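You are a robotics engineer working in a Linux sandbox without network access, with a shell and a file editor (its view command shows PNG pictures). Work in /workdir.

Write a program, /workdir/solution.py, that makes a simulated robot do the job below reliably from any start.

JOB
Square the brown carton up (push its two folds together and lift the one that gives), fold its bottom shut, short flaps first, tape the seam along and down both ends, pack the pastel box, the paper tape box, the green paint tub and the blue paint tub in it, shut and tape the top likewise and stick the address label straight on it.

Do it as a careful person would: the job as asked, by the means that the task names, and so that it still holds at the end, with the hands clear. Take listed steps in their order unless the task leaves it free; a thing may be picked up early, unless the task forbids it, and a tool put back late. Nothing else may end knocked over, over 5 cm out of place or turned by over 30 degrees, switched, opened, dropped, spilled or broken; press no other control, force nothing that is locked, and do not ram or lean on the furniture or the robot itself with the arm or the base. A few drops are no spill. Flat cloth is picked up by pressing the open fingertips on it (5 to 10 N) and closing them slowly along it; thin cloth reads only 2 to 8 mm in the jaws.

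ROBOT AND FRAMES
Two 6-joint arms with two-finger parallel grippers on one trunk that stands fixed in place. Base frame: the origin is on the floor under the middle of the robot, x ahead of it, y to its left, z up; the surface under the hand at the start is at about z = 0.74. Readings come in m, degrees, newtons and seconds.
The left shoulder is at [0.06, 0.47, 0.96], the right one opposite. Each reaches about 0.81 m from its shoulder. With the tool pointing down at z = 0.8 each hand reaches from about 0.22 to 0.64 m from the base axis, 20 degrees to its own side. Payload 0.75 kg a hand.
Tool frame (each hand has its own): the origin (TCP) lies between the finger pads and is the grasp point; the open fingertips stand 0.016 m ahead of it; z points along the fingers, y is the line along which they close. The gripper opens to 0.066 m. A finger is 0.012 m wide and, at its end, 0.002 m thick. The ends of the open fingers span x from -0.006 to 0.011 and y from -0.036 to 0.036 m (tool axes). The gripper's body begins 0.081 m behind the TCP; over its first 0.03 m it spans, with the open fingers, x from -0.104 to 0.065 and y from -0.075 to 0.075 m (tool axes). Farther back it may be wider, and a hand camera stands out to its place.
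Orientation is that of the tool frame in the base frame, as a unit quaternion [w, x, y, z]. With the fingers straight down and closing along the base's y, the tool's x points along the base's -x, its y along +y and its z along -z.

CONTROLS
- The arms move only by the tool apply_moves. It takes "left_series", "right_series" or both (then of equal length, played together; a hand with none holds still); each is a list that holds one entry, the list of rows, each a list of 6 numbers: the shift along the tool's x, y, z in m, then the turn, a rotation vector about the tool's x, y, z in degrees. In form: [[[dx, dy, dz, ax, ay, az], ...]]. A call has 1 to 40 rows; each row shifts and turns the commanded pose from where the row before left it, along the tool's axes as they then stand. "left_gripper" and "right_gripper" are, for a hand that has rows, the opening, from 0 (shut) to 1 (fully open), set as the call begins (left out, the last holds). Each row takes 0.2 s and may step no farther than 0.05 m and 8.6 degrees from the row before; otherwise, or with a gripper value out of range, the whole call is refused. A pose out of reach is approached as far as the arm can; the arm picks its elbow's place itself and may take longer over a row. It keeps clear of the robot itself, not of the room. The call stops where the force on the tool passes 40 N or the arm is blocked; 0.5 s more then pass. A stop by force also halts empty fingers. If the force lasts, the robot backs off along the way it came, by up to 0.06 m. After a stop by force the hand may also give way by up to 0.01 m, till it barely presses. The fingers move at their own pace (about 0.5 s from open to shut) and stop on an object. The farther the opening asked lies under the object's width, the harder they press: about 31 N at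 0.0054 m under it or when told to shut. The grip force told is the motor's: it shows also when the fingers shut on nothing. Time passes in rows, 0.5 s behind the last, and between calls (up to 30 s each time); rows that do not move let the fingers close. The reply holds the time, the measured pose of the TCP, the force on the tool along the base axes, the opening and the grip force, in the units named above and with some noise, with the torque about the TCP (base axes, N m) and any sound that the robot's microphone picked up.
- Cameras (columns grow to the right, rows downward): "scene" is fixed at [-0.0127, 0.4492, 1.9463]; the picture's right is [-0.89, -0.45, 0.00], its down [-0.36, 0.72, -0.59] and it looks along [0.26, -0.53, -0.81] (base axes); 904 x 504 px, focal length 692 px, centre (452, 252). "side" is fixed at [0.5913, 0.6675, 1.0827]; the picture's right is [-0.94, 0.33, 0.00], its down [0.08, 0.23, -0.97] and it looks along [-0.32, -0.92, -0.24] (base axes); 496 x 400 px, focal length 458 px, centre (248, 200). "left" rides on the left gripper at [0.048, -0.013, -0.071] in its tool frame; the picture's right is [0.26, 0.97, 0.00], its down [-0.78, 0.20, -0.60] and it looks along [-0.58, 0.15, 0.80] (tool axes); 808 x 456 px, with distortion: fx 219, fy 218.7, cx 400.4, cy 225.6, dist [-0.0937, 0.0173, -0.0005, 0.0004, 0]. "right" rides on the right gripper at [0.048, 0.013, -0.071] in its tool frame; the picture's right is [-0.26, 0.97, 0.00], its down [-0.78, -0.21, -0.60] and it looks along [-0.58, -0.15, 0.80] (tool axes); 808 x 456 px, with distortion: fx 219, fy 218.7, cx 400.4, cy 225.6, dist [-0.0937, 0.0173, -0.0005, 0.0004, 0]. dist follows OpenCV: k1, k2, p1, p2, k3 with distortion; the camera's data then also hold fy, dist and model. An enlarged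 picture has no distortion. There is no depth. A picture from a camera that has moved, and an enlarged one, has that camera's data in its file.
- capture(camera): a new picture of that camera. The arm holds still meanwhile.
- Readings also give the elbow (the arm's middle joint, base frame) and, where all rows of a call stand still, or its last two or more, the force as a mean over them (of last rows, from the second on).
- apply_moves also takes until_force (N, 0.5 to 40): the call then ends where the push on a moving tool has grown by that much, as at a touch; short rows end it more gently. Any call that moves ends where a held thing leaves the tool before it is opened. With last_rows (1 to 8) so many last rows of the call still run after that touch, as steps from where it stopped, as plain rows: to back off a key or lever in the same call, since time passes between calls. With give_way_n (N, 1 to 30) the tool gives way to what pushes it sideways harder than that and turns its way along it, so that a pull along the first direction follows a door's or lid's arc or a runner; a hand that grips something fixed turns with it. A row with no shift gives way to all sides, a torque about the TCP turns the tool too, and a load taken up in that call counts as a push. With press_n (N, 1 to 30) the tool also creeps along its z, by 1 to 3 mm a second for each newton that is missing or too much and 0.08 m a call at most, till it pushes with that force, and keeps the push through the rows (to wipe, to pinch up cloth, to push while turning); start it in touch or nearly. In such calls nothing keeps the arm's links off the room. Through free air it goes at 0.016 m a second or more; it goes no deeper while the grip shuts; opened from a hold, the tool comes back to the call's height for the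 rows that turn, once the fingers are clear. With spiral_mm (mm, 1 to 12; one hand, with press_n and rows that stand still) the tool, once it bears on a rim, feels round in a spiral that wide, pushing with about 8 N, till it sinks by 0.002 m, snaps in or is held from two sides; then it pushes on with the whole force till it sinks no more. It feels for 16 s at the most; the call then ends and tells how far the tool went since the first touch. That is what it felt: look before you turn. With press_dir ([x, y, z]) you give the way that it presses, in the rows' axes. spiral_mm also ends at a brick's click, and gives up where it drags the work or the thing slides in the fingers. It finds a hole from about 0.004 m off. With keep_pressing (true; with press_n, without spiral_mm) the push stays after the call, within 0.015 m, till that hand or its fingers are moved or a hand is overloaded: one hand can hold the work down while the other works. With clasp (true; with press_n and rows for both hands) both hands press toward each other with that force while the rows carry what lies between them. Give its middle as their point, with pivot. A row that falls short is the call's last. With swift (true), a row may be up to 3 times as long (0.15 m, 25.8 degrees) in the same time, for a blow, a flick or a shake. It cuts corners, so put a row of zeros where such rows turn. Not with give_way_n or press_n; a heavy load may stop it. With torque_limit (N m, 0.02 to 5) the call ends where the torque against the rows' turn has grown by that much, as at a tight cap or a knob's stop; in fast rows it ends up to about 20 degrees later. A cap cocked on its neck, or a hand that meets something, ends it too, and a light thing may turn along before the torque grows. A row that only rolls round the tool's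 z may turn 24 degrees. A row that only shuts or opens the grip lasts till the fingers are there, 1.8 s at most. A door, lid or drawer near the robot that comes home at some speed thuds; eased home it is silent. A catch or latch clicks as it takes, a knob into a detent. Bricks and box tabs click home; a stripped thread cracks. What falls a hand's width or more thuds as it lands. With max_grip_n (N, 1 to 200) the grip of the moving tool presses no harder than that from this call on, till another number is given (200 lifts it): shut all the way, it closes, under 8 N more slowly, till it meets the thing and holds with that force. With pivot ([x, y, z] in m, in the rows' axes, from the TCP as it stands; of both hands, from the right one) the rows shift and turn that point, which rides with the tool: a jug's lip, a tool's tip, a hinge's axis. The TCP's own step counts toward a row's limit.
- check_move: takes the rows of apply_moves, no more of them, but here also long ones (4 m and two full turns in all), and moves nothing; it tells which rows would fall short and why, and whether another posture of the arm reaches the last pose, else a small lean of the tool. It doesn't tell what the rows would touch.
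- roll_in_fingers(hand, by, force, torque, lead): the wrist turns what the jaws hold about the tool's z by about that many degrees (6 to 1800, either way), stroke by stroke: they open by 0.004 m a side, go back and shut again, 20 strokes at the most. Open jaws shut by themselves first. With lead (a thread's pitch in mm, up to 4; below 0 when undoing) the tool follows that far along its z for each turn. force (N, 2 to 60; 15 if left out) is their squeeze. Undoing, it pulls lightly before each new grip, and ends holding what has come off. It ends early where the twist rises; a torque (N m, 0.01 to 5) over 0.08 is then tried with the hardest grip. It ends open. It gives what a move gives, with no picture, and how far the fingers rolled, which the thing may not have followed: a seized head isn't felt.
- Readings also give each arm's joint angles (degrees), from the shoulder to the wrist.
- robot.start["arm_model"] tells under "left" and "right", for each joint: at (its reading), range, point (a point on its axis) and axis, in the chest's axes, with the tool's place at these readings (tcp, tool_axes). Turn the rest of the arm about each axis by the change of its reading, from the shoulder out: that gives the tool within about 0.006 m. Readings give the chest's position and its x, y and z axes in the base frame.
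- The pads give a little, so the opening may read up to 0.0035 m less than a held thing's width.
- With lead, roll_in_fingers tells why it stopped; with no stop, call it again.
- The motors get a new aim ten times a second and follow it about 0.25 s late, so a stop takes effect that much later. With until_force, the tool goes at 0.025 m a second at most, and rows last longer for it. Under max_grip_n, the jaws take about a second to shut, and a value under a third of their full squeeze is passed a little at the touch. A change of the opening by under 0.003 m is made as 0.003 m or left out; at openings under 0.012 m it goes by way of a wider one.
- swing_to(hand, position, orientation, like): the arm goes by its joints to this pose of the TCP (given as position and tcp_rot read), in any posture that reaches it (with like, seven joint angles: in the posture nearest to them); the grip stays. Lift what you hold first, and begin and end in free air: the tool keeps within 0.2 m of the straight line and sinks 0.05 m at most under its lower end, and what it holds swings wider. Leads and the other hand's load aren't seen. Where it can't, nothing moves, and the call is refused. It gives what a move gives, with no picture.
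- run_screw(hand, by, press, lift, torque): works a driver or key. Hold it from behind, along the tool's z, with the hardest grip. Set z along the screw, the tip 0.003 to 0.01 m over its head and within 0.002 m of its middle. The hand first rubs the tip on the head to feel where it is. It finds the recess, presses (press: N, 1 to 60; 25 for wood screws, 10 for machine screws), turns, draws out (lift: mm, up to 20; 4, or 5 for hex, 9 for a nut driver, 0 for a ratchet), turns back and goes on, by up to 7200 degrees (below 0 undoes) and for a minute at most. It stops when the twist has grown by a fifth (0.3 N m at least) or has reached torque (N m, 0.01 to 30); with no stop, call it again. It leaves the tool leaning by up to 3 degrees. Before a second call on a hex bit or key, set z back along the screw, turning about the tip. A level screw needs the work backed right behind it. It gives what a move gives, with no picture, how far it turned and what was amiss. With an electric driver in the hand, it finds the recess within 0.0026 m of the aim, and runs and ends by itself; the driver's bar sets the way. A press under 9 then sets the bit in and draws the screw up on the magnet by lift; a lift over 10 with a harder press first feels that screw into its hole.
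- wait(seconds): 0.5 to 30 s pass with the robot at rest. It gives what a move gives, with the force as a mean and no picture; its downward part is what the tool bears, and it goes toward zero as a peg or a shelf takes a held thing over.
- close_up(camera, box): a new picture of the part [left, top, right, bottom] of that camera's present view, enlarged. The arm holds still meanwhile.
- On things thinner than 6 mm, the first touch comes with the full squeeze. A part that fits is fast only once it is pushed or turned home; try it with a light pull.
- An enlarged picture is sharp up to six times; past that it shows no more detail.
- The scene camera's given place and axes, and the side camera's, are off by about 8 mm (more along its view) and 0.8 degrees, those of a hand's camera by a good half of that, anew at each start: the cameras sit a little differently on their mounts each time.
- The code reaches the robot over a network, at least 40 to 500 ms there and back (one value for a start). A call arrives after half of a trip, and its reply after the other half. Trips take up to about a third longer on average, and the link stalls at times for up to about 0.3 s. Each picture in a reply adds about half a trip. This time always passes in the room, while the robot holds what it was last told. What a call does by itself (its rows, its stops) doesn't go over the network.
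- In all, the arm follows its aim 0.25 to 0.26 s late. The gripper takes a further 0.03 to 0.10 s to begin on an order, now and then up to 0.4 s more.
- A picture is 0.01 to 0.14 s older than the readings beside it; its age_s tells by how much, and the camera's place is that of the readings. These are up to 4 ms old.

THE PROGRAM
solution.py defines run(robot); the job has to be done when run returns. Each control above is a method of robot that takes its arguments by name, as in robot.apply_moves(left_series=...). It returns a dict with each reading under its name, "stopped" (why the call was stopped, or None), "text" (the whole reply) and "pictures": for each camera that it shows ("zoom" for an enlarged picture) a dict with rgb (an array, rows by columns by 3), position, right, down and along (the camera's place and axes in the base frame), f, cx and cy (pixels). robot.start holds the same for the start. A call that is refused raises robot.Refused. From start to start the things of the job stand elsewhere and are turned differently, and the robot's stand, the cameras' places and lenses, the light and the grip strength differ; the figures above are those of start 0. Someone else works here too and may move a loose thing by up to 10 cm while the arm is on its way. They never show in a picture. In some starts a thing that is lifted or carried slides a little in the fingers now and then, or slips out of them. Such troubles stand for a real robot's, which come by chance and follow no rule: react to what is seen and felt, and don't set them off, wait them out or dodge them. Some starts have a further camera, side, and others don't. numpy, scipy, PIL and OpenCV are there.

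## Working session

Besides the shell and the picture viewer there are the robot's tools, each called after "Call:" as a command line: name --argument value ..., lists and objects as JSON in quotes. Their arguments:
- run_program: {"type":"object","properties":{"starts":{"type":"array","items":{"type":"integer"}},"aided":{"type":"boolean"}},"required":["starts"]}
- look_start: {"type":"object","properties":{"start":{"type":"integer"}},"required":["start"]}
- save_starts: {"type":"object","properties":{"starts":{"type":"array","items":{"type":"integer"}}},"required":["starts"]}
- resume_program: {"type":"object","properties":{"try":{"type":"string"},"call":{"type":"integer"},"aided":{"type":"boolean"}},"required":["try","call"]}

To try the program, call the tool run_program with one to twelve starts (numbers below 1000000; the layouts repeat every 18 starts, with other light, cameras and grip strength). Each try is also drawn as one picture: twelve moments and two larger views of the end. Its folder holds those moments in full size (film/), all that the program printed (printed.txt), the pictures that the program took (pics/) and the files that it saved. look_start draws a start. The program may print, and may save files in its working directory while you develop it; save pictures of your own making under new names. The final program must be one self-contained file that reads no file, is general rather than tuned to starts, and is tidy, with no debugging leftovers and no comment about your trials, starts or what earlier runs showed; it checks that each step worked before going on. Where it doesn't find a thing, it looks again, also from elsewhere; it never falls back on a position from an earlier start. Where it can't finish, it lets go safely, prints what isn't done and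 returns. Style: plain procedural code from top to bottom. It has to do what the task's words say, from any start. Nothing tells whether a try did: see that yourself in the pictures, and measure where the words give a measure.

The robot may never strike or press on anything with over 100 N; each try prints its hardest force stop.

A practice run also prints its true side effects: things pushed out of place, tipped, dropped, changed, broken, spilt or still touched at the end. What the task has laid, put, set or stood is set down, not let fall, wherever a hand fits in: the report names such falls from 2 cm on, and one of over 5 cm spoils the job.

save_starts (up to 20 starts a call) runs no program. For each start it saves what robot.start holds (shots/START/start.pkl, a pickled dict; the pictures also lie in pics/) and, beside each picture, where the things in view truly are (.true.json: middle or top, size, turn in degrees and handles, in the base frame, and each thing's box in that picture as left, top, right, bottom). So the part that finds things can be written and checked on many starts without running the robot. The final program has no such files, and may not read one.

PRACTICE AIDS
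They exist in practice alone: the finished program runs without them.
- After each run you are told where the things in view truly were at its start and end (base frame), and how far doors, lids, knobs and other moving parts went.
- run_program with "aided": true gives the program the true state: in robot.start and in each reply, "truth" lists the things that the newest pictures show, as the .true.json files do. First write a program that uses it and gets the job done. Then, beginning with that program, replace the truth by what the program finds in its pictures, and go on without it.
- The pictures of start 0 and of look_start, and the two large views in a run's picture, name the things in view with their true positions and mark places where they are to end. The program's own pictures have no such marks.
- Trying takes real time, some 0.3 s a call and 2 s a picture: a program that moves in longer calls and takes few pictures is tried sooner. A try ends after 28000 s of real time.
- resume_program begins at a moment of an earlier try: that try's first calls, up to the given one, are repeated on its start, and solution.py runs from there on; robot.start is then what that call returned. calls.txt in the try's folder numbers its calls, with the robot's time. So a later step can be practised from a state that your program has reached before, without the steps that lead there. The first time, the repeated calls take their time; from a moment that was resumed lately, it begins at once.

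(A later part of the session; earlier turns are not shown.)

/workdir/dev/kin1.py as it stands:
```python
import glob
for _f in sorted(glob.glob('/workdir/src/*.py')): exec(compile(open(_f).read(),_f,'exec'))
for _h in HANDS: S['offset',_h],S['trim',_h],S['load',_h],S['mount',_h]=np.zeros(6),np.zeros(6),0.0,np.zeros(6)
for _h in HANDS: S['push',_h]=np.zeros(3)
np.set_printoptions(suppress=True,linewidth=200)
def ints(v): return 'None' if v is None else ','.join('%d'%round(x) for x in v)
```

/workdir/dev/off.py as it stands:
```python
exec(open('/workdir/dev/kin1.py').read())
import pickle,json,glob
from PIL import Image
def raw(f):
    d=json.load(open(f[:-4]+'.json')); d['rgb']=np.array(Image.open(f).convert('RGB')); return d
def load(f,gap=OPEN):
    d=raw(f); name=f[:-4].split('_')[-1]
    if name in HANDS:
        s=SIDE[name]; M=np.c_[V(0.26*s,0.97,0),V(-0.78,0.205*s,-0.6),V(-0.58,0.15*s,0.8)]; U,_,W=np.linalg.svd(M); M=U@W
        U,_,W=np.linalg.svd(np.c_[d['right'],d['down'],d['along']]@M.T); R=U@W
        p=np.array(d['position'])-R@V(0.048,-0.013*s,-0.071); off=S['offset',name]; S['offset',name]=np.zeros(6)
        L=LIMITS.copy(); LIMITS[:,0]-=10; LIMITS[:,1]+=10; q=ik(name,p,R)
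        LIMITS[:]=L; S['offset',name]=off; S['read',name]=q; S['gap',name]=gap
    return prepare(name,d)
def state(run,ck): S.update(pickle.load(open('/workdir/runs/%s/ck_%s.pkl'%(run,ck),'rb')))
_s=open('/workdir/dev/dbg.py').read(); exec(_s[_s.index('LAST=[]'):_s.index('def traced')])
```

```bash
cd /workdir; cat dev/mk.py dev/full.py dev/fg.py dev/gd1.py; cat dev/s.sh
```

```text
#!/usr/bin/env python3
"""mk.py exp [run ck]...: solution.py = src/*.py + dev/dbg.py + dev/exp.py; several states may be embedded"""
import sys,pickle,base64,zlib,glob
res={}
for r,ck in zip(sys.argv[2::2],sys.argv[3::2]):
    run=glob.glob('/workdir/runs/%s*'%(r if '_' in r else r.zfill(3)+'_'))[0]
    raw=open(run+'/ck_%s.pkl'%ck,'rb').read(); st=pickle.loads(raw); res[st['t']]=base64.b64encode(zlib.compress(raw)).decode()
    print('resume try',run.split('/')[-1],'call',st['n'],'t',st['t'])
src='RESUME=%r\n'%res+'\n\n'.join(open(f).read() for f in sorted(glob.glob('/workdir/src/*.py')))+open('/workdir/dev/dbg.py').read()+open('/workdir/dev/%s.py'%sys.argv[1]).read()
compile(src,'s','exec')
open('/workdir/solution.py','w').write(src)
traced('see_carton','lay_tape','see_hang','fold_long','find_lying')
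def loud(name,bad):
    g=globals()[name]
    def w(*a,**k):
        r=g(*a,**k)
        if bad(r): log('%4d'%S['n'],'!!',name,[x for x in a if isinstance(x,(str,int))],r); tell_of(*[x for x in a if isinstance(x,str) and len(x)>6]) if any(isinstance(x,str) and len(x)>6 for x in a) else 0
        return r
    globals()[name]=w
for _n in('grasp','find','lower_in','find_gun'): loud(_n,lambda r:not r)
_w=wait
def wait(t):
    _w(t)
    if t==20 and S['gap','left']<0.03 and S['gap','left']>0.008: log('       pinch',*['%s g %.1f lag %s'%(h[0],S['gap',h]*1000,ints(lag(h)*1000)) for h in HANDS])
after('fold_short',lambda r:tell('short'))
after('fold_long',lambda r,*a:tell('long'))
after('push_folds',lambda r,*a:tell('pushed'))
after('lay_tape',lambda r:(tell('taped'),inhand()))
after('lay_gun',lambda r:tell_of('gun'))
after('lower_in',lambda r,n:inbox(n))
after('take_label',lambda r:lab('off'))
after('see_hang',lambda r,*a:(overlay('g') if not r else 0,log('        hang',ints(S['hang'][0]*1000),'%.1f'%S['hang'][1])))
trace_roll()
after('see_carton',lambda r,*a:overlay('c') if S['fit'][1]<0.56 else 0)
_pf=push_folds; _mv=move
def push_folds(c,yaw,*a):
    global move
    def move(w,**k):
        r=_mv(w,**k)
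        if np.linalg.norm(S['push','left'])>0.1 or k.get('step')==0.003: log('%4d    push %.0f'%(S['n'],np.linalg.norm(S['push','left'])),*['%s z %d lag %s F %s'%(h[0],S['at',h][0][2]*1000,ints(lag(h)*1000),ints(S['force',h])) for h in HANDS])
        return r
    _pf(c,yaw,*a); move=_mv
def staged(k,f):
    def g():
        if k<S.get('step',0): return
        log('==',k,STEPS[k][0]); f(); S['step']=k+1
        if k>1: tell()
        mark('%d'%(k+1))
        if k in(5,8,11): peek('scene',frame()[0],0.22)
    return g
STEPS=[(n,staged(k,globals()[f.__name__])) for k,(n,f) in enumerate(STEPS)]
_b2=begin
def begin(robot): _b2(robot); S['mute']=True; S.setdefault('taken',{})
def print(*a): builtins.print(*a); log(*a)
_run=run
@guarded
def run(robot):
    _run(robot)
    if 'level' in S: lab('end'); tell_of('paint','pastel','paper')
exec(open('/workdir/dev/off.py').read())
ims=[]
def show(run,f,at,gap=0.06):
    state(run,'1'); pic=load('/workdir/runs/%s/pics/%s.png'%(run,f),gap); u,v=axes(at[2])
    a,b=np.meshgrid(np.arange(-0.17,0.17,0.0006),np.arange(-0.09,0.09,0.0006))
    uv=np.float32(project(pic,V(*at[:2],0.792)+a[...,None]*u-b[...,None]*v))
    im=np.clip(cv2.remap(pic['rgb'],uv,None,cv2.INTER_LINEAR),0,255).astype(np.uint8).copy()
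    for k in range(-16,17,2): cv2.line(im,(int((k/100+0.17)/0.0006),0),(int((k/100+0.17)/0.0006),8 if k else 300),(255,0,0),1)
    for k in range(-8,9,2): cv2.line(im,(0,int((k/100+0.09)/0.0006)),(8 if k else 600,int((k/100+0.09)/0.0006)),(255,0,0),1)
    ims.append(im)
show('101_start127','421_right',V(0.233,-0.483,78))
show('101_start127',sorted(glob.glob('/workdir/runs/101_start127/pics/*_scene.png'))[-1].split('/')[-1][:-4],V(0.233,-0.483,78))
cv2.imwrite('/workdir/pics/a.png',np.hstack(ims)[...,::-1])
after('slide',lambda r,*a:(wait(0.5),tell_of('gun'),peek('scene',V(0.4,-0.55,0.78),0.4)))
@guarded
def run(robot):
    begin(robot); log('home',S['gun home']); tell_of('gun')
    rise('right',1.0)
    for attempt in range(5):
        if find_gun(attempt // 2):
            if not gun_off_home(): break
            draw_gun_home()
    mark('a')
    take_gun(); put_gun_back(); tell_of('gun')
    for name,at in (('pastel box',(0.02,0.04)),('green paint tub',(0.02,-0.07))):
        rest('left'); top=V(*at,STAND+TOPS[name][2])
        for roll, aside in ((0, 0), (90, 0.09), (-90, 0.09)):
            view = heading(top - shoulder('right')), reach_pitch('right', top), roll
            spot([look_at('right', top + aside * aim(*view)[:, 0], 0.15, *view)], name, STAND)
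    rest('right')
#!/bin/bash
python3 /workdir/dev/sum.py $1 | sed 's/Not done.*//' | grep -v "END call" | sed 's/\[[0-9]*@[0-9]*\] *//g; s/~[0-9]* *//g; s/>> apply_moves stopped in //; s/the force on the tool passed its limit.*/F40/; s/.*label end.*on box/ label/; s/ gap [0-9].*//; s/\. //g' | tr '\n' ' ' | sed 's/#####/\n/g' | cut -c1-900; echo
```

```bash
cd /workdir && cat src/e_carton.py src/g_pack.py; cat dev/dbg.py dev/off.py
```

```text
# ------------------------------------------------------ the standing carton

ON_FLAPS, ON_BOTTOM = 0.861, 0.7923
LID = 0.0523
LOW = V(0.010, 0, 0.016)
# Where the carton is worked on (x, y, yaw), bottom up and top up.
WORK = {ON_FLAPS: V(0.31, -0.12, -15), ON_BOTTOM: V(0.342, -0.13, -27)}


def frame():
    """The standing carton's middle, its yaw, and its axes along and across the seam."""
    x, y, yaw = S['seen', 'carton']
    return (V(x, y, S['level']), yaw) + axes(yaw)


def standing(short, x, y, yaw, shear, right, left):
    low = (0 if S['level'] == ON_FLAPS else 90,) * 4
    return posed(carton(shear, low, (right, short, left, short)), V(x, y, S['level']), rot(Z, yaw))


def see_carton(short, long, hands=HANDS):
    """Look at the standing carton, whose upper flaps should be at these angles. Gives the long flaps' true angles."""
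    for attempt in range(4):
        pics = look_round(frame()[0], attempt, hands)
        at, guesses = S['seen', 'carton'], [(short, long)]
        if attempt:
            at = match(pics, 'carton', S['level'], at[:2] - 0.13, at[:2] + 0.13, at[2] + np.arange(-30, 31, 10), 0.006)[1]
            guesses += [(0, min(long, 0)), (95, min(long, 0)), (95, 52)]
        fits = [fit(pics, lambda x: standing(a, *x), [*at, 90, b, b], [0.02, 0.02, 10, 5, 12, 12], 'tan', (30, 18, 10, 5, 3))
                for a, b in guesses]
        x, share = max(fits, key=lambda found: found[1])
        if share > 0.52 - 0.04 * attempt:
            S['seen', 'carton'] = x[:3]
            return x[4:]
    return None


def find_carton(short, long, hands=HANDS):
    found = see_carton(short, long, hands)
    if found is None:
        raise Failed('the carton was not made out')
    return found


def clasp(pose, start, end, lift):
    """Squeeze the carton between the open hands, lift it, turn it and set it down: pose(hand, point, share done, gap)."""
    inward = lambda h, done: pose(h, start, done, 0)[0] - pose(h, start, done, 1)[0]
    for h in HANDS:
        swing(h, pose(h, start + 0.13 * Z, 0, 0.04), grip=OPEN)
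    move({h: [pose(h, start, 0, gap) for gap in (0.035, 0.022)] for h in HANDS})
    settle(*HANDS)
    gap = 0.003
    move(both(pose, start, 0, gap), step=0.004)
    for force in (4, 6, 8):
        for h in HANDS:
            S['push', h] = force * inward(h, 0.5)
        move(both(pose, start, 0, gap), hold=1)
        gap -= np.mean([lag(h) @ inward(h, 0) for h in HANDS])
    first, last = V(*start[:2], lift), V(*end[:2], lift)
    S['taken'] = both(goal)
    move(both(pose, first, 0, gap), step=0.006)
    move({h: [pose(h, first + (last - first) * t, t, gap) for t in np.linspace(0, 1, 19)] for h in HANDS}, turn=5.1)
    move(both(pose, end + 0.025 * Z, 1, gap), step=0.012)
    move(both(pose, end - 0.001 * Z, 1, gap), step=0.004)
    S['push', 'left'], S['push', 'right'], S['taken'] = 0 * Z, 0 * Z, {}
    move({h: [pose(h, end + up * Z, 1, gap) for up, gap in ((0, 0.02), (0.04, 0.045), (0.17, 0.045))] for h in HANDS}, step=0.015)


def stand_up():
    """Turn the lying carton onto its top flaps, by its short walls."""
    def pose(h, point, done, gap):
        R = rot(u, -90 * done) @ aim(yaw + 90 - 90 * SIDE[h], 90, -90 * SIDE[h])
        return put(point - SIDE[h] * (0.1036 + gap) * u, R)

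    for attempt in range(3):
        c, yaw, shear = S['tube']
        u, v = axes(yaw)
        last = V(0.315, -0.14, ON_FLAPS + 0.012)
        clasp(pose, c + 0.09 * Z + 0.09 / np.tan(np.radians(shear)) * u - 0.012 * v, last, 0.92)
        S['level'], S['seen', 'carton'], S['long'] = ON_FLAPS, V(*(last - 0.0164 * v)[:2], yaw), 0
        if see_carton(0, 0) is not None:
            return
        S['tube'] = find_lying([80, 50])
    raise Failed('the carton did not stand')


def fold_short():
    """Push the short flaps in, and pinch each to its wall for a while, so that it springs back no farther than level."""
    c, yaw, u, v = frame()

    def pose(h, inside, up):
        R = aim(yaw + 90 - 90 * SIDE[h], 17, -90 * SIDE[h])
        inner = TIP + OPEN / 2 * Y * np.sign(R[2, 1])
        return put(c - SIDE[h] * (0.1018 - inside) * u + (0.047 + up) * Z, R, inner)

    arc = [(r * cs(angle)[1] - 0.002 * cs(angle)[0], r * cs(angle)[0]) for angle, r in ((-15, 0.055), (0, 0.055), (25, 0.052), (50, 0.046), (75, 0.041))]
    for h in HANDS:
        swing(h, pose(h, -0.03, 0.1), grip=OPEN)
    move(both(pose, *arc[0]))
    settle(*HANDS)
    move({h: [pose(h, *at) for at in arc + [(0.04, 0), (0.0375, -0.021)]] for h in HANDS}, step=0.007)
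    S['push', 'left'] = S['push', 'right'] = -4 * Z
    for gap in (0.04, 0.026, 0.018, 0.0125):
        set_jaws(gap, max_grip_n=200)
    wait(20)
    S['push', 'left'] = S['push', 'right'] = 0 * Z
    set_jaws(OPEN)
    move({h: [pose(h, 0.04, 0.03), pose(h, 0.02, 0.11)] for h in HANDS}, step=0.012)


def bring_carton(short, long):
    """Draw the carton by a long flap to where both arms can work on it."""
    target = WORK[S['level']]
    for attempt in range(3):
        if np.linalg.norm((S['seen', 'carton'] - target) / V(0.012, 0.015, 5)) < 1:
            return
        pinch = lambda x, y, yaw: (V(x, y, S['level'] + 0.09) - 0.072 * axes(yaw)[1], aim(yaw, 0, 180))
        here = S['seen', 'carton']
        p, R = pinch(*here)
        swing('right', (p + 0.07 * Z, R), grip=0.045)
        settle('right')
        go('right', (p, R), step=0.015)
        go('right', grip=0, hold=2)
        go('right', *[pinch(*(here + (target - here) * t)) for t in np.linspace(0, 1, 9)], step=0.01, turn=3)
        go('right', grip=0.04, hold=1)
        shift('right', 0.08 * Z)
        S['seen', 'carton'] = target
        find_carton(short, long)


def fold_long(start):
    """Push both long flaps shut at once and let the creases set. False if they met the short flaps."""
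    c, yaw, u, v = frame()

    def pose(h, angle, out=0.0, up=0.0):
        (co, si), r = cs(angle), 0.055 - 0.012 * np.clip(angle / 90, 0, 1)
        point = c + SIDE[h] * (0.0718 - r * si + 0.002 * co + out) * v + (0.0505 + r * co + 0.002 * si + up) * Z
        return put(point, aim(yaw - 90 * SIDE[h], 56), LOW)

    start = 1.25 * start - 18
    for h in HANDS:
        swing(h, pose(h, start, 0.025, 0.1), grip=OPEN)
    move(both(pose, start, 0.025))
    settle(*HANDS)
    move({h: [pose(h, angle) for angle in np.linspace(start, 30, 8)] for h in HANDS}, step=0.008)
    free = (lag('left') - lag('right')) @ v < 0.015
    if free:
        move({h: [pose(h, angle) for angle in (45, 60, 75, 90)] for h in HANDS}, step=0.008)
        S['push', 'left'] = S['push', 'right'] = -8 * Z
        move(both(pose, 90))
        wait(20)
        S['push', 'left'] = S['push', 'right'] = 0 * Z
    move({h: [pose(h, 90, 0.01, 0.05), pose(h, 90, 0.06, 0.12)] if free else [pose(h, start, 0.025), pose(h, start, 0.025, 0.1)] for h in HANDS}, step=0.012)
    return free


def fold_shut():
    """Fold the upper flaps, the short ones first. The long ones spring half open again."""
    long = S['long']
    for attempt in range(3):
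        fold_short()
        find_carton(95, long)
        if S['level'] == ON_FLAPS:
            bring_carton(95, long)
        free = fold_long(long)
        long = find_carton(95, 52 if free else long)
        if long.min() > 35:
            return
        long = long.min()
    raise Failed('the flaps did not fold')


def flip():
    """Turn the carton end over end, by its long walls. The hands are staggered, to clear the stand and the label."""
    def pose(h, point, done, gap):
        way = yaw * (1 - done)
        u, v = axes(way)
        R = rot(v, 25 - 180 * done) @ aim(way - 90 * SIDE[h], 82 + 20 * done, 180)
        return put(point + SIDE[h] * ((0.0736 + gap) * v - 0.012 * rot(v, -180 * done) @ u), R)

    end = V(0.312, -0.125, ON_BOTTOM)
    for attempt in range(3):
        c, yaw, _, _ = frame()
        clasp(pose, c - 0.017 * Z, end + 0.017 * Z, 0.945)
        S['level'], S['seen', 'carton'] = ON_BOTTOM, V(*end[:2], 0)
        if see_carton(0, 0) is not None:
            return
        S['level'] = ON_FLAPS
        find_carton(95, 90)
    raise Failed('the carton did not turn over')


def splay():
    """Bend the long top flaps outward, to make room for the hand, and draw the carton to its place by them."""
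    def pose(h, at, angle, r=0.058, up=0.0):
        co, si = cs(angle)
        point = V(*at[:2], ON_BOTTOM + 0.0505 + r * co + up) + SIDE[h] * (0.0718 + r * si) * axes(at[2])[1]
        return point, aim(at[2] - 90 * SIDE[h], max(angle, 15), -90 * SIDE[h])

    here, target = S['seen', 'carton'], WORK[ON_BOTTOM]
    for h in HANDS:
        swing(h, pose(h, here, 8, 0.058, 0.07), grip=0.05)
    settle(*HANDS)
    move(both(pose, here, 8), step=0.01)
    set_jaws(0, max_grip_n=200)
    move({h: [pose(h, here, angle) for angle in np.linspace(15, 82, 8)] for h in HANDS}, step=0.008)
    wait(20)
    move({h: [pose(h, here, angle) for angle in (70, 60, 48)] for h in HANDS}, step=0.01)
    move({h: [pose(h, here + (target - here) * t, 48) for t in np.linspace(0, 1, 7)] for h in HANDS}, step=0.01)
    set_jaws(0.03)
    move({h: [pose(h, target, 48, 0.1), pose(h, target, 48, 0.1, 0.07)] for h in HANDS}, step=0.015)
    S['seen', 'carton'] = target
    S['long'] = find_carton(0, -47).min()
# ------------------------------------------------------------------ packing

# Each thing's place in the carton: along and across the seam, the height that it stands on, and the hand's tilt.
PACKING = {
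    'pastel box': (0.059, 0.016, 0.750, 22),
    'paper tape box': (-0.002, 0.016, 0.7436, 0),
    'green paint tub': (-0.002, 0.040, 0.7736, 0),
    'blue paint tub': (-0.002, -0.008, 0.7736, 0),
}


def lower_in(name):
    """Set what the right hand holds into the carton. False if it was lost on the way."""
    c, yaw, u, v = frame()
    (_, width, height, _), (along, across, base, tilt) = GOODS[name], PACKING[name]
    R, point = rot(v, -tilt) @ aim(yaw + 90, 10), c + along * u + across * v
    low = base + (height - BITE) * cs(tilt)[0] + width / 2 * cs(tilt)[1]
    at = lambda z: put(V(*point[:2], z), R)
    swing('right', at(0.97))
    go('right', at(low + 0.1))
    settle('right')
    if not holds('right', width):
        release('right', width + 0.008)
        go('right', at(0.97))
        return False
    go('right', at(low + 0.02), step=0.012)
    go('right', at(low), step=0.004)
    release('right', width + 0.008)
    go('right', at(low + 0.02), step=0.007)
    go('right', at(0.97), step=0.015)
    S['seen', name] = V(*point[:2], yaw + 90)
    return True


def pack(name):
    for attempt in range(8):
        rest('left')
        c, _, u, v = frame()
        if not find('right', name, base_of(name), attempt):
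            survey([name], attempt + 1)
        elif oblong(*(S['seen', name][:2] - c[:2]) @ np.c_[u, v][:2], 0.2, 0.14) < 0:
            return
        elif base_of(name) == TABLE:
            park(name)
        else:
            way = 90 + wrap(S['seen', name][2] - 90, 180) if 'box' in name else 90
            if grasp('right', name, aim(way, 10)) and lower_in(name):
                return
    raise Failed('the %s could not be packed' % name)


def pack_all():
    for name in PACKING:
        pack(name)
    S['long'] = find_carton(0, S['long']).min()


# ---------------------------------------------------------------- the label

def take_label():
    """Pinch the end that stands out over the feeder and draw the label off. Gives the hand's axes in the label's."""
    for attempt in range(5):
        rise('left', 1.0, grip=OPEN)
        for _ in range(2):
            x, y, yaw = S['seen', 'address label']
            seen = spot([look_at('left', V(x, y, 0.815) - 0.02 * axes(yaw + 90)[0], 0.13, yaw + 90 - 15 * attempt, 25)], 'address label')
        if not seen:
            survey(['address label'], attempt)
            continue
        x, y, yaw = S['seen', 'address label']
        w = axes(yaw + 90)[0]
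        askew = np.clip(-108 - yaw, -20, 12)
        R, end = rot(Z, yaw + 90) @ rot(Y, 22) @ aim(askew, 90, 90), V(x, y, 0.815) - 0.029 * w
        back = -0.04 * axes(yaw + 90 + askew)[0]
        swing('left', put(end + back + 0.13 * Z, R), grip=0.03)
        go('left', put(end + back + 0.005 * Z, R))
        settle('left')
        go('left', put(end, R), step=0.008)
        go('left', grip=0, hold=3, max_grip_n=200)
        go('left', put(end - 0.03 * w + 0.005 * Z, R), put(end - 0.07 * w + 0.02 * Z, R), step=0.005)
        go('left', put(end - 0.08 * w + 0.15 * Z, R), step=0.015)
        left_over = match([picture('left')], 'address label', TABLE, V(x, y) - 0.03, V(x, y) + 0.03, [yaw], 0.002)[0]
        if left_over < TOPS['address label'][4] or S['gap', 'left'] > 0.0002:
            return rot(Y, 35) @ aim(askew, 90, 90)
    raise Failed('the address label could not be taken')


def dab(point, R):
    """Press a fingertip on the lid. The push comes with a last short move, or the joints' friction would swallow it."""
    go('right', put(point + 0.012 * Z, R, LOW))
    go('right', put(point + 0.001 * Z, R, LOW), step=0.004)
    S['push', 'right'] = -7 * Z
    go('right', put(point - 0.003 * Z, R, LOW), step=0.002, hold=1)


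def ease_off():
    S['push', 'right'] = 0 * Z
    shift('right', 0.015 * Z, step=0.008)


def lay_label(middle, yaw, held):
    """Lay the label's free end on the lid, hold that down, let go and press the rest."""
    u, v = axes(yaw)
    R, press = rot(Z, yaw) @ held, rot(v, 12) @ aim(yaw + 90, 15)
    at = lambda up, back=0.0: put(middle + (0.049 - back - np.sqrt(0.074 ** 2 - (1.05 * up) ** 2)) * u + up * Z, R)
    swing('left', (at(0.052)[0] + 0.05 * Z, R))
    go('left', (at(0.052)[0] + 0.012 * Z, R))
    settle('left')
    go('left', *[at(up) for up in (0.05, 0.042, 0.035, 0.028)], step=0.004)
    swing('right', put(middle + 0.033 * u + 0.08 * Z, press, LOW), grip=0)
    settle('right')
    dab(middle + 0.033 * u, press)
    ease_off()
    dab(middle + 0.02 * u, press)
    go('left', grip=0.008, hold=2)
    go('left', at(0.032, 0.03), step=0.005)
    go('left', (at(0.032, 0.06)[0] + 0.06 * Z, R), (at(0.032, 0.08)[0] + 0.1 * (Z + v), R))
    ease_off()
    for along in (0.005, -0.01, -0.024, -0.037):
        dab(middle + along * u, press)
        ease_off()
    rest('right')


def stick_label():
    """Stick the label on the lid beside the seam. Should it stay on the finger, pinch it and lay it again."""
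    rest('right')
    held = take_label()
    for _ in range(3):
        find_carton(95, 90, ('right',))
        c, yaw, u, v = frame()
        middle = c + LID * Z + 0.032 * v
        lay_label(middle, yaw, held)
        S['seen', 'stuck label'] = V(*middle[:2], yaw)
        views = ((yaw + 60, 0), (yaw + 90, 20), (yaw + 30, 15))
        if any(spot([look_at('right', middle, 0.15, *view)], 'stuck label', middle[2], 0.025) for view in views):
            if abs(wrap(S['seen', 'stuck label'][2] - yaw, 180)) > 8:
                raise Failed('the label sits askew')
            return
        go('left', grip=0, hold=3)
    raise Failed('the label is not seen on the lid')

# ---- development only
import pickle,base64,zlib,builtins,time
def log(*a):
    with open('log.txt','a') as f: f.write(' '.join(str(x) for x in a)+'\n')
def ints(v): return ','.join('%d'%round(x) for x in v)
_call=call; _begin=begin; _send=send
def call(name,**k):
    r=_call(name,**k); S['n']=S.get('n',0)+1; S['t']=r.get('time_s',S.get('t',0))
    if r.get('truth'):
        S['truth']={t['name']:t for t in r['truth']}
    ex=[l[:110] for l in r['text'].split('\n') if (l.startswith('heard') and not (S.get('mute') and set(l[6:].replace(',',' ').split())<={'rip'})) or 'out of reach' in l or 'would meet' in l]
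    if r.get('stopped') or ex: log('%4d >>'%S['n'],name,(r.get('stopped') or '')[:100],*ex)
    return r
def begin(robot):
    if RESUME:
        S.update(pickle.loads(zlib.decompress(base64.b64decode(RESUME[min(RESUME,key=lambda t:abs(t-robot.start.get('time_s',0)))])))); S['robot']=robot
        for h in HANDS: S.setdefault(('push',h),np.zeros(3))
        if ('order','left') in S: return
        old=dict(S); _begin(robot); S.update({k:old[k] for k in old if k in('n','truth','boxyaw') or k[0]=='cam'})
        S['offset','left']=V(-1.2,-0.2,-0.2,2.6,1.8,-4.2); S['offset','right']=V(-0.9,0.5,-0.3,2.3,0.3,-3.0)
        wait(0.5); relax(*HANDS); return
    _begin(robot)
    S['truth']={t['name']:t for t in robot.start.get('truth',[])}
    for c in ('scene','side'):
        if c in robot.start['pictures']: S['cam',c]={k:v for k,v in robot.start['pictures'][c].items() if k!='rgb'}
def show(tag='',hs=HANDS):
    for h in ([hs] if isinstance(hs,str) else hs):
        log('%4d %s %s %s lag %s F %s g %.1f q %s'%(S['n'],tag,h[0],ints(S['at',h][0]*1000),ints(lag(h)*1000),ints(S['force',h]),S['gap',h]*1000,ints(joints(h))))
def mark(name):
    pickle.dump({k:v for k,v in S.items() if k!='robot'},open('ck_%s.pkl'%name,'wb')); log('MARK',name,S['n'],'t %d'%S.get('t',0))
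def _project(pic,P):
    d=np.array(P)-pic['position']; return pic['f']*(d@pic['right'])/(d@pic['along'])+pic['cx'],pic['f']*(d@pic['down'])/(d@pic['along'])+pic['cy']
def peek(cam,P=None,size=0.3):
    if P is None: return call('capture',camera=cam)
    c=S['cam',cam]; u,v=_project(c,P); d=np.linalg.norm(np.array(P)-c['position']); s=c['f']*size/d/2
    H,W=int(c['cy']*2),int(c['cx']*2); sx=s*W/H
    return call('close_up',camera=cam,box=[int(max(0,u-sx)),int(max(0,v-s)),int(min(W,u+sx)),int(min(H,v+s))])
def now(n): return S['truth'].get('brown carton '+n,{}).get('now')
def true_shear():
    for n in ('left wall','right wall'):
        if now(n) is not None: return now(n)
    return 180-now('back wall') if now('back wall') is not None else -1
def true_box():
    T=S['truth']; g=lambda n:V(*T['brown carton'+n]['centre']) if 'brown carton'+n in T else None
    yaw=T['brown carton']['yaw'] if 'brown carton' in T else S.get('boxyaw',0); S['boxyaw']=yaw
    l,r,f,b=g(' left wall'),g(' right wall'),g(''),g(' back wall')
    if l is not None and r is not None: return (l+r)/2,heading(r-l)
    if f is not None and b is not None: return (f+b)/2,yaw
    return None,yaw
def tell(tag=''):
    if not S.get('truth'): return
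    c,yaw=true_box(); T=S['truth']; o=[]
    for e,m in (('bottom','B'),('top','T')):
        o.append(m+' '+' '.join('%s%s'%(s[0],'?' if now(s+' '+e+' flap') is None else '%d'%round(now(s+' '+e+' flap'))) for s in ('left','right','front','back')))
    log('       B',tag,'?' if c is None else ints(c*1000),'yaw %.0f'%yaw,'tilt',T.get('brown carton',{}).get('tilt'),'lw %.1f'%true_shear(),'|',' | '.join(o))
def tell_of(*keys):
    for n,t in S.get('truth',{}).items():
        if any(k in n for k in keys) and 'centre' in t: log('       T',n,ints(V(*t['centre'])*1000),'yaw',t.get('yaw'),'tilt',t.get('tilt'),t.get('foot_top_z'))
TRUE={'tape gun':'blue tape gun','flat carton':'brown carton'}
_match=match
def match(pics,name,base,low,high,yaws,cell):
    r=_match(pics,name,base,low,high,yaws,cell); t=S.get('truth',{}).get(TRUE.get(name,name))
    if (cell<0.002 or high[0]-low[0]>0.3) and not (S.get('mute') and r[0]>1.5*TOPS[name][4] and name!='tape gun'):
        log('%4d   match'%S['n'],name,'%.2f'%r[0],ints(r[1]*V(1000,1000,1)),'' if not t else 'err '+ints(np.r_[1000*(r[1][:2]-t['centre'][:2]),wrap(r[1][2]-t['yaw'],180)*(len(yaws)>1)]))
    return r
_fit=fit
def fit(pics,model,x,spread,kind,reaches):
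    r=_fit(pics,model,x,spread,kind,reaches); S['fit']=r
    if len(x)<20 and not S.get('quiet'): log('%4d   fit'%S['n'],'%.2f'%r[1],ints(r[0][:2]*1000),' '.join('%.1f'%a for a in r[0][2:]))
    S['lastfit']=None; LAST[:]=[pics,model(r[0]),kind]
    return r
LAST=[]
def overlay(tag):
    pics,parts,kind=LAST; ims=[]
    for p in pics[:4]:
        im=np.clip(p['rgb'],0,255).astype(np.uint8).copy(); im[p['free']==0]//=2
        pts=project(p,np.vstack([k[0] for k in parts])); w,at,out,n=edges(p,parts,kind,3)
        lo,hi=np.clip(pts.min(0)-20,0,im.shape[1::-1]).astype(int),np.clip(pts.max(0)+20,0,im.shape[1::-1]).astype(int)
        if (hi-lo).min()<10: continue
        k=min(400/(hi-lo)[0],290/(hi-lo)[1]); im=cv2.resize(im[lo[1]:hi[1],lo[0]:hi[0]],None,fx=k,fy=k)
        for a in (pts-lo+0.5)*k: cv2.circle(im,(int(a[0]),int(a[1])),0,(0,0,255),-1)
        for a in (at-lo+0.5)*k: cv2.circle(im,(int(a[0]),int(a[1])),1,(255,0,0),-1)
        ims.append(np.pad(im[:290,:400],((0,290-min(290,im.shape[0])),(0,400-min(400,im.shape[1])),(0,0))))
    if ims: cv2.imwrite('fit_%04d_%s.png'%(S['n'],tag),np.hstack(ims)[...,::-1])
def traced(*names):
    for n in names:
        def make(n,f):
            def g(*a,**k):
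                r=f(*a,**k); log('%4d'%S['n'],n,*[x if isinstance(x,str) else np.round(x,3).tolist() for x in a if not isinstance(x,(dict,list,tuple))],'->',r if not isinstance(r,(tuple,np.ndarray)) else [x if isinstance(x,str) else np.round(x,3).tolist() for x in r]); return r
            return g
        globals()[n]=make(n,globals()[n])
def guarded(f):
    def run(robot):
        import traceback
        try: f(robot)
        except Exception: log(traceback.format_exc()[-600:])
        log('END call',S.get('n'),'t %d'%S.get('t',0))
    return run
def inhand():
    p,Rt=S['at','right']; t=S['truth'].get('blue tape gun')
    if t: log('       gun in tool',ints(Rt.T@(V(*t['centre'])-p)*1000),'tilt',t['tilt'],t['foot_top_z'])
def after(name,f):
    g=globals()[name]
    def w(*a,**k):
        r=g(*a,**k); f(r,*a); return r
    globals()[name]=w
def ends(tag):
    c,yaw,u,v=frame(); top=c+LID*Z; ims=[]; rise('right',1.0)
    for s in(1,-1):
        R=aim(yaw+(90 if s<0 else 0),0,(180 if s>0 else -90)); p=top+s*0.15*u+0.02*Z
        R=aim(yaw+40,10,140) if s>0 else aim(yaw+60,0,60)
        swing('right',drawn_in('right',p+0.1*Z,R),grip=OPEN); go('right',drawn_in('right',p,R)); pic=picture('right'); rise('right',1.0)
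        a,b=np.meshgrid(np.arange(-0.08,0.08,0.0005),np.arange(-0.01,0.11,0.0005))
        im=np.clip(cv2.remap(pic['rgb'],np.float32(project(pic,top+s*0.1036*u+a[...,None]*v-b[...,None]*Z)),None,cv2.INTER_LINEAR)*1.3,0,255).astype(np.uint8)
        for k in range(11): cv2.line(im,(0,20+20*k),(30 if k%5 else 60,20+20*k),(255,0,0),1)
        ims.append(im)
    R=aim(yaw+90,10,0); swing('right',drawn_in('right',top+0.1*Z+0.03*v,R)); pic=picture('right')
    a,b=np.meshgrid(np.arange(-0.12,0.12,0.000667),np.arange(-0.08,0.08,0.000667))
    ims.append(np.clip(cv2.remap(pic['rgb'],np.float32(project(pic,top+a[...,None]*u-b[...,None]*v)),None,cv2.INTER_LINEAR),0,255).astype(np.uint8)[:240])
    cv2.imwrite('ends_%s.png'%tag,np.hstack(ims)[...,::-1])
def true_roller():
    t=S['truth'].get('blue tape gun'); c,_=true_box(); p,R=S['at','right']; _,yaw,u,v=frame(); F=np.c_[u,v,Z]
    if c is not None: S['tb']=c
    if not t or 'handles' not in t or 'tb' not in S: return ''
    G=R@aim(0,S['hang'][1],180).T; ct=V(*t['centre']); d=G.T@(ct-t['handles'][0])
    pry=np.degrees(np.arctan2(d[1],d[0])-np.arctan2(0.016,0.0935)); sw=np.degrees(np.arctan2(d[2],d[0]))
    return 'true %s pry %.0f sw %.0f box %s'%(ints(F.T@(ct+G@rot(Z,pry)@rot(Y,-sw)@ROLLER-S['tb']-LID*Z)*1000),pry,sw,ints((F.T@(S['tb']-frame()[0]))[:2]*1000))
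def trace_roll():
    g=roll
    def w(*way):
        r=g(*way); log('%4d    roll'%S['n'],ints(V(*way[-1])*V(1000,1000,1)),''.join(x[0].upper() for x in r) or '-','lag',ints(rot(Z,-frame()[1])@lag('right')*1000),'g %.1f'%(S['gap','right']*1000),true_roller()); return r
    globals()['roll']=w
def lab(tag):
    t=S['truth'].get('address label'); p,R=S['at','left']; c,yaw,u,v=frame()
    if t: log('%4d   label'%S['n'],tag,ints(V(*t['centre'])*1000),'yaw',t['yaw'],'tilt',t['tilt'],t.get('foot_top_z'),'in tool',ints(R.T@(V(*t['centre'])-p)*1000),'on box',ints(rot(Z,-yaw)@(V(*t['centre'])-c)*1000),'%.0f'%wrap(t['yaw']-yaw+90,180),'gap %.2f'%(S['gap','left']*1000),'lag',ints(lag('left')*1000))

def inbox(name):
    c,yaw,u,v=frame(); t=S['truth'].get(name); old=S['seen',name]
    if t: log('       in box',name,ints(rot(Z,-yaw)@(V(*t['centre'])-V(*c[:2],TABLE))*1000),'yaw %d'%wrap(t['yaw']-yaw-90,180),'tilt',t['tilt'])
exec(open('/workdir/dev/kin1.py').read())
import pickle,json,glob
from PIL import Image
def raw(f):
    d=json.load(open(f[:-4]+'.json')); d['rgb']=np.array(Image.open(f).convert('RGB')); return d
def load(f,gap=OPEN):
    d=raw(f); name=f[:-4].split('_')[-1]
    if name in HANDS:
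        s=SIDE[name]; M=np.c_[V(0.26*s,0.97,0),V(-0.78,0.205*s,-0.6),V(-0.58,0.15*s,0.8)]; U,_,W=np.linalg.svd(M); M=U@W
        U,_,W=np.linalg.svd(np.c_[d['right'],d['down'],d['along']]@M.T); R=U@W
        p=np.array(d['position'])-R@V(0.048,-0.013*s,-0.071); off=S['offset',name]; S['offset',name]=np.zeros(6)
        L=LIMITS.copy(); LIMITS[:,0]-=10; LIMITS[:,1]+=10; q=ik(name,p,R)
        LIMITS[:]=L; S['offset',name]=off; S['read',name]=q; S['gap',name]=gap
    return prepare(name,d)
def state(run,ck): S.update(pickle.load(open('/workdir/runs/%s/ck_%s.pkl'%(run,ck),'rb')))
_s=open('/workdir/dev/dbg.py').read(); exec(_s[_s.index('LAST=[]'):_s.index('def traced')])
```

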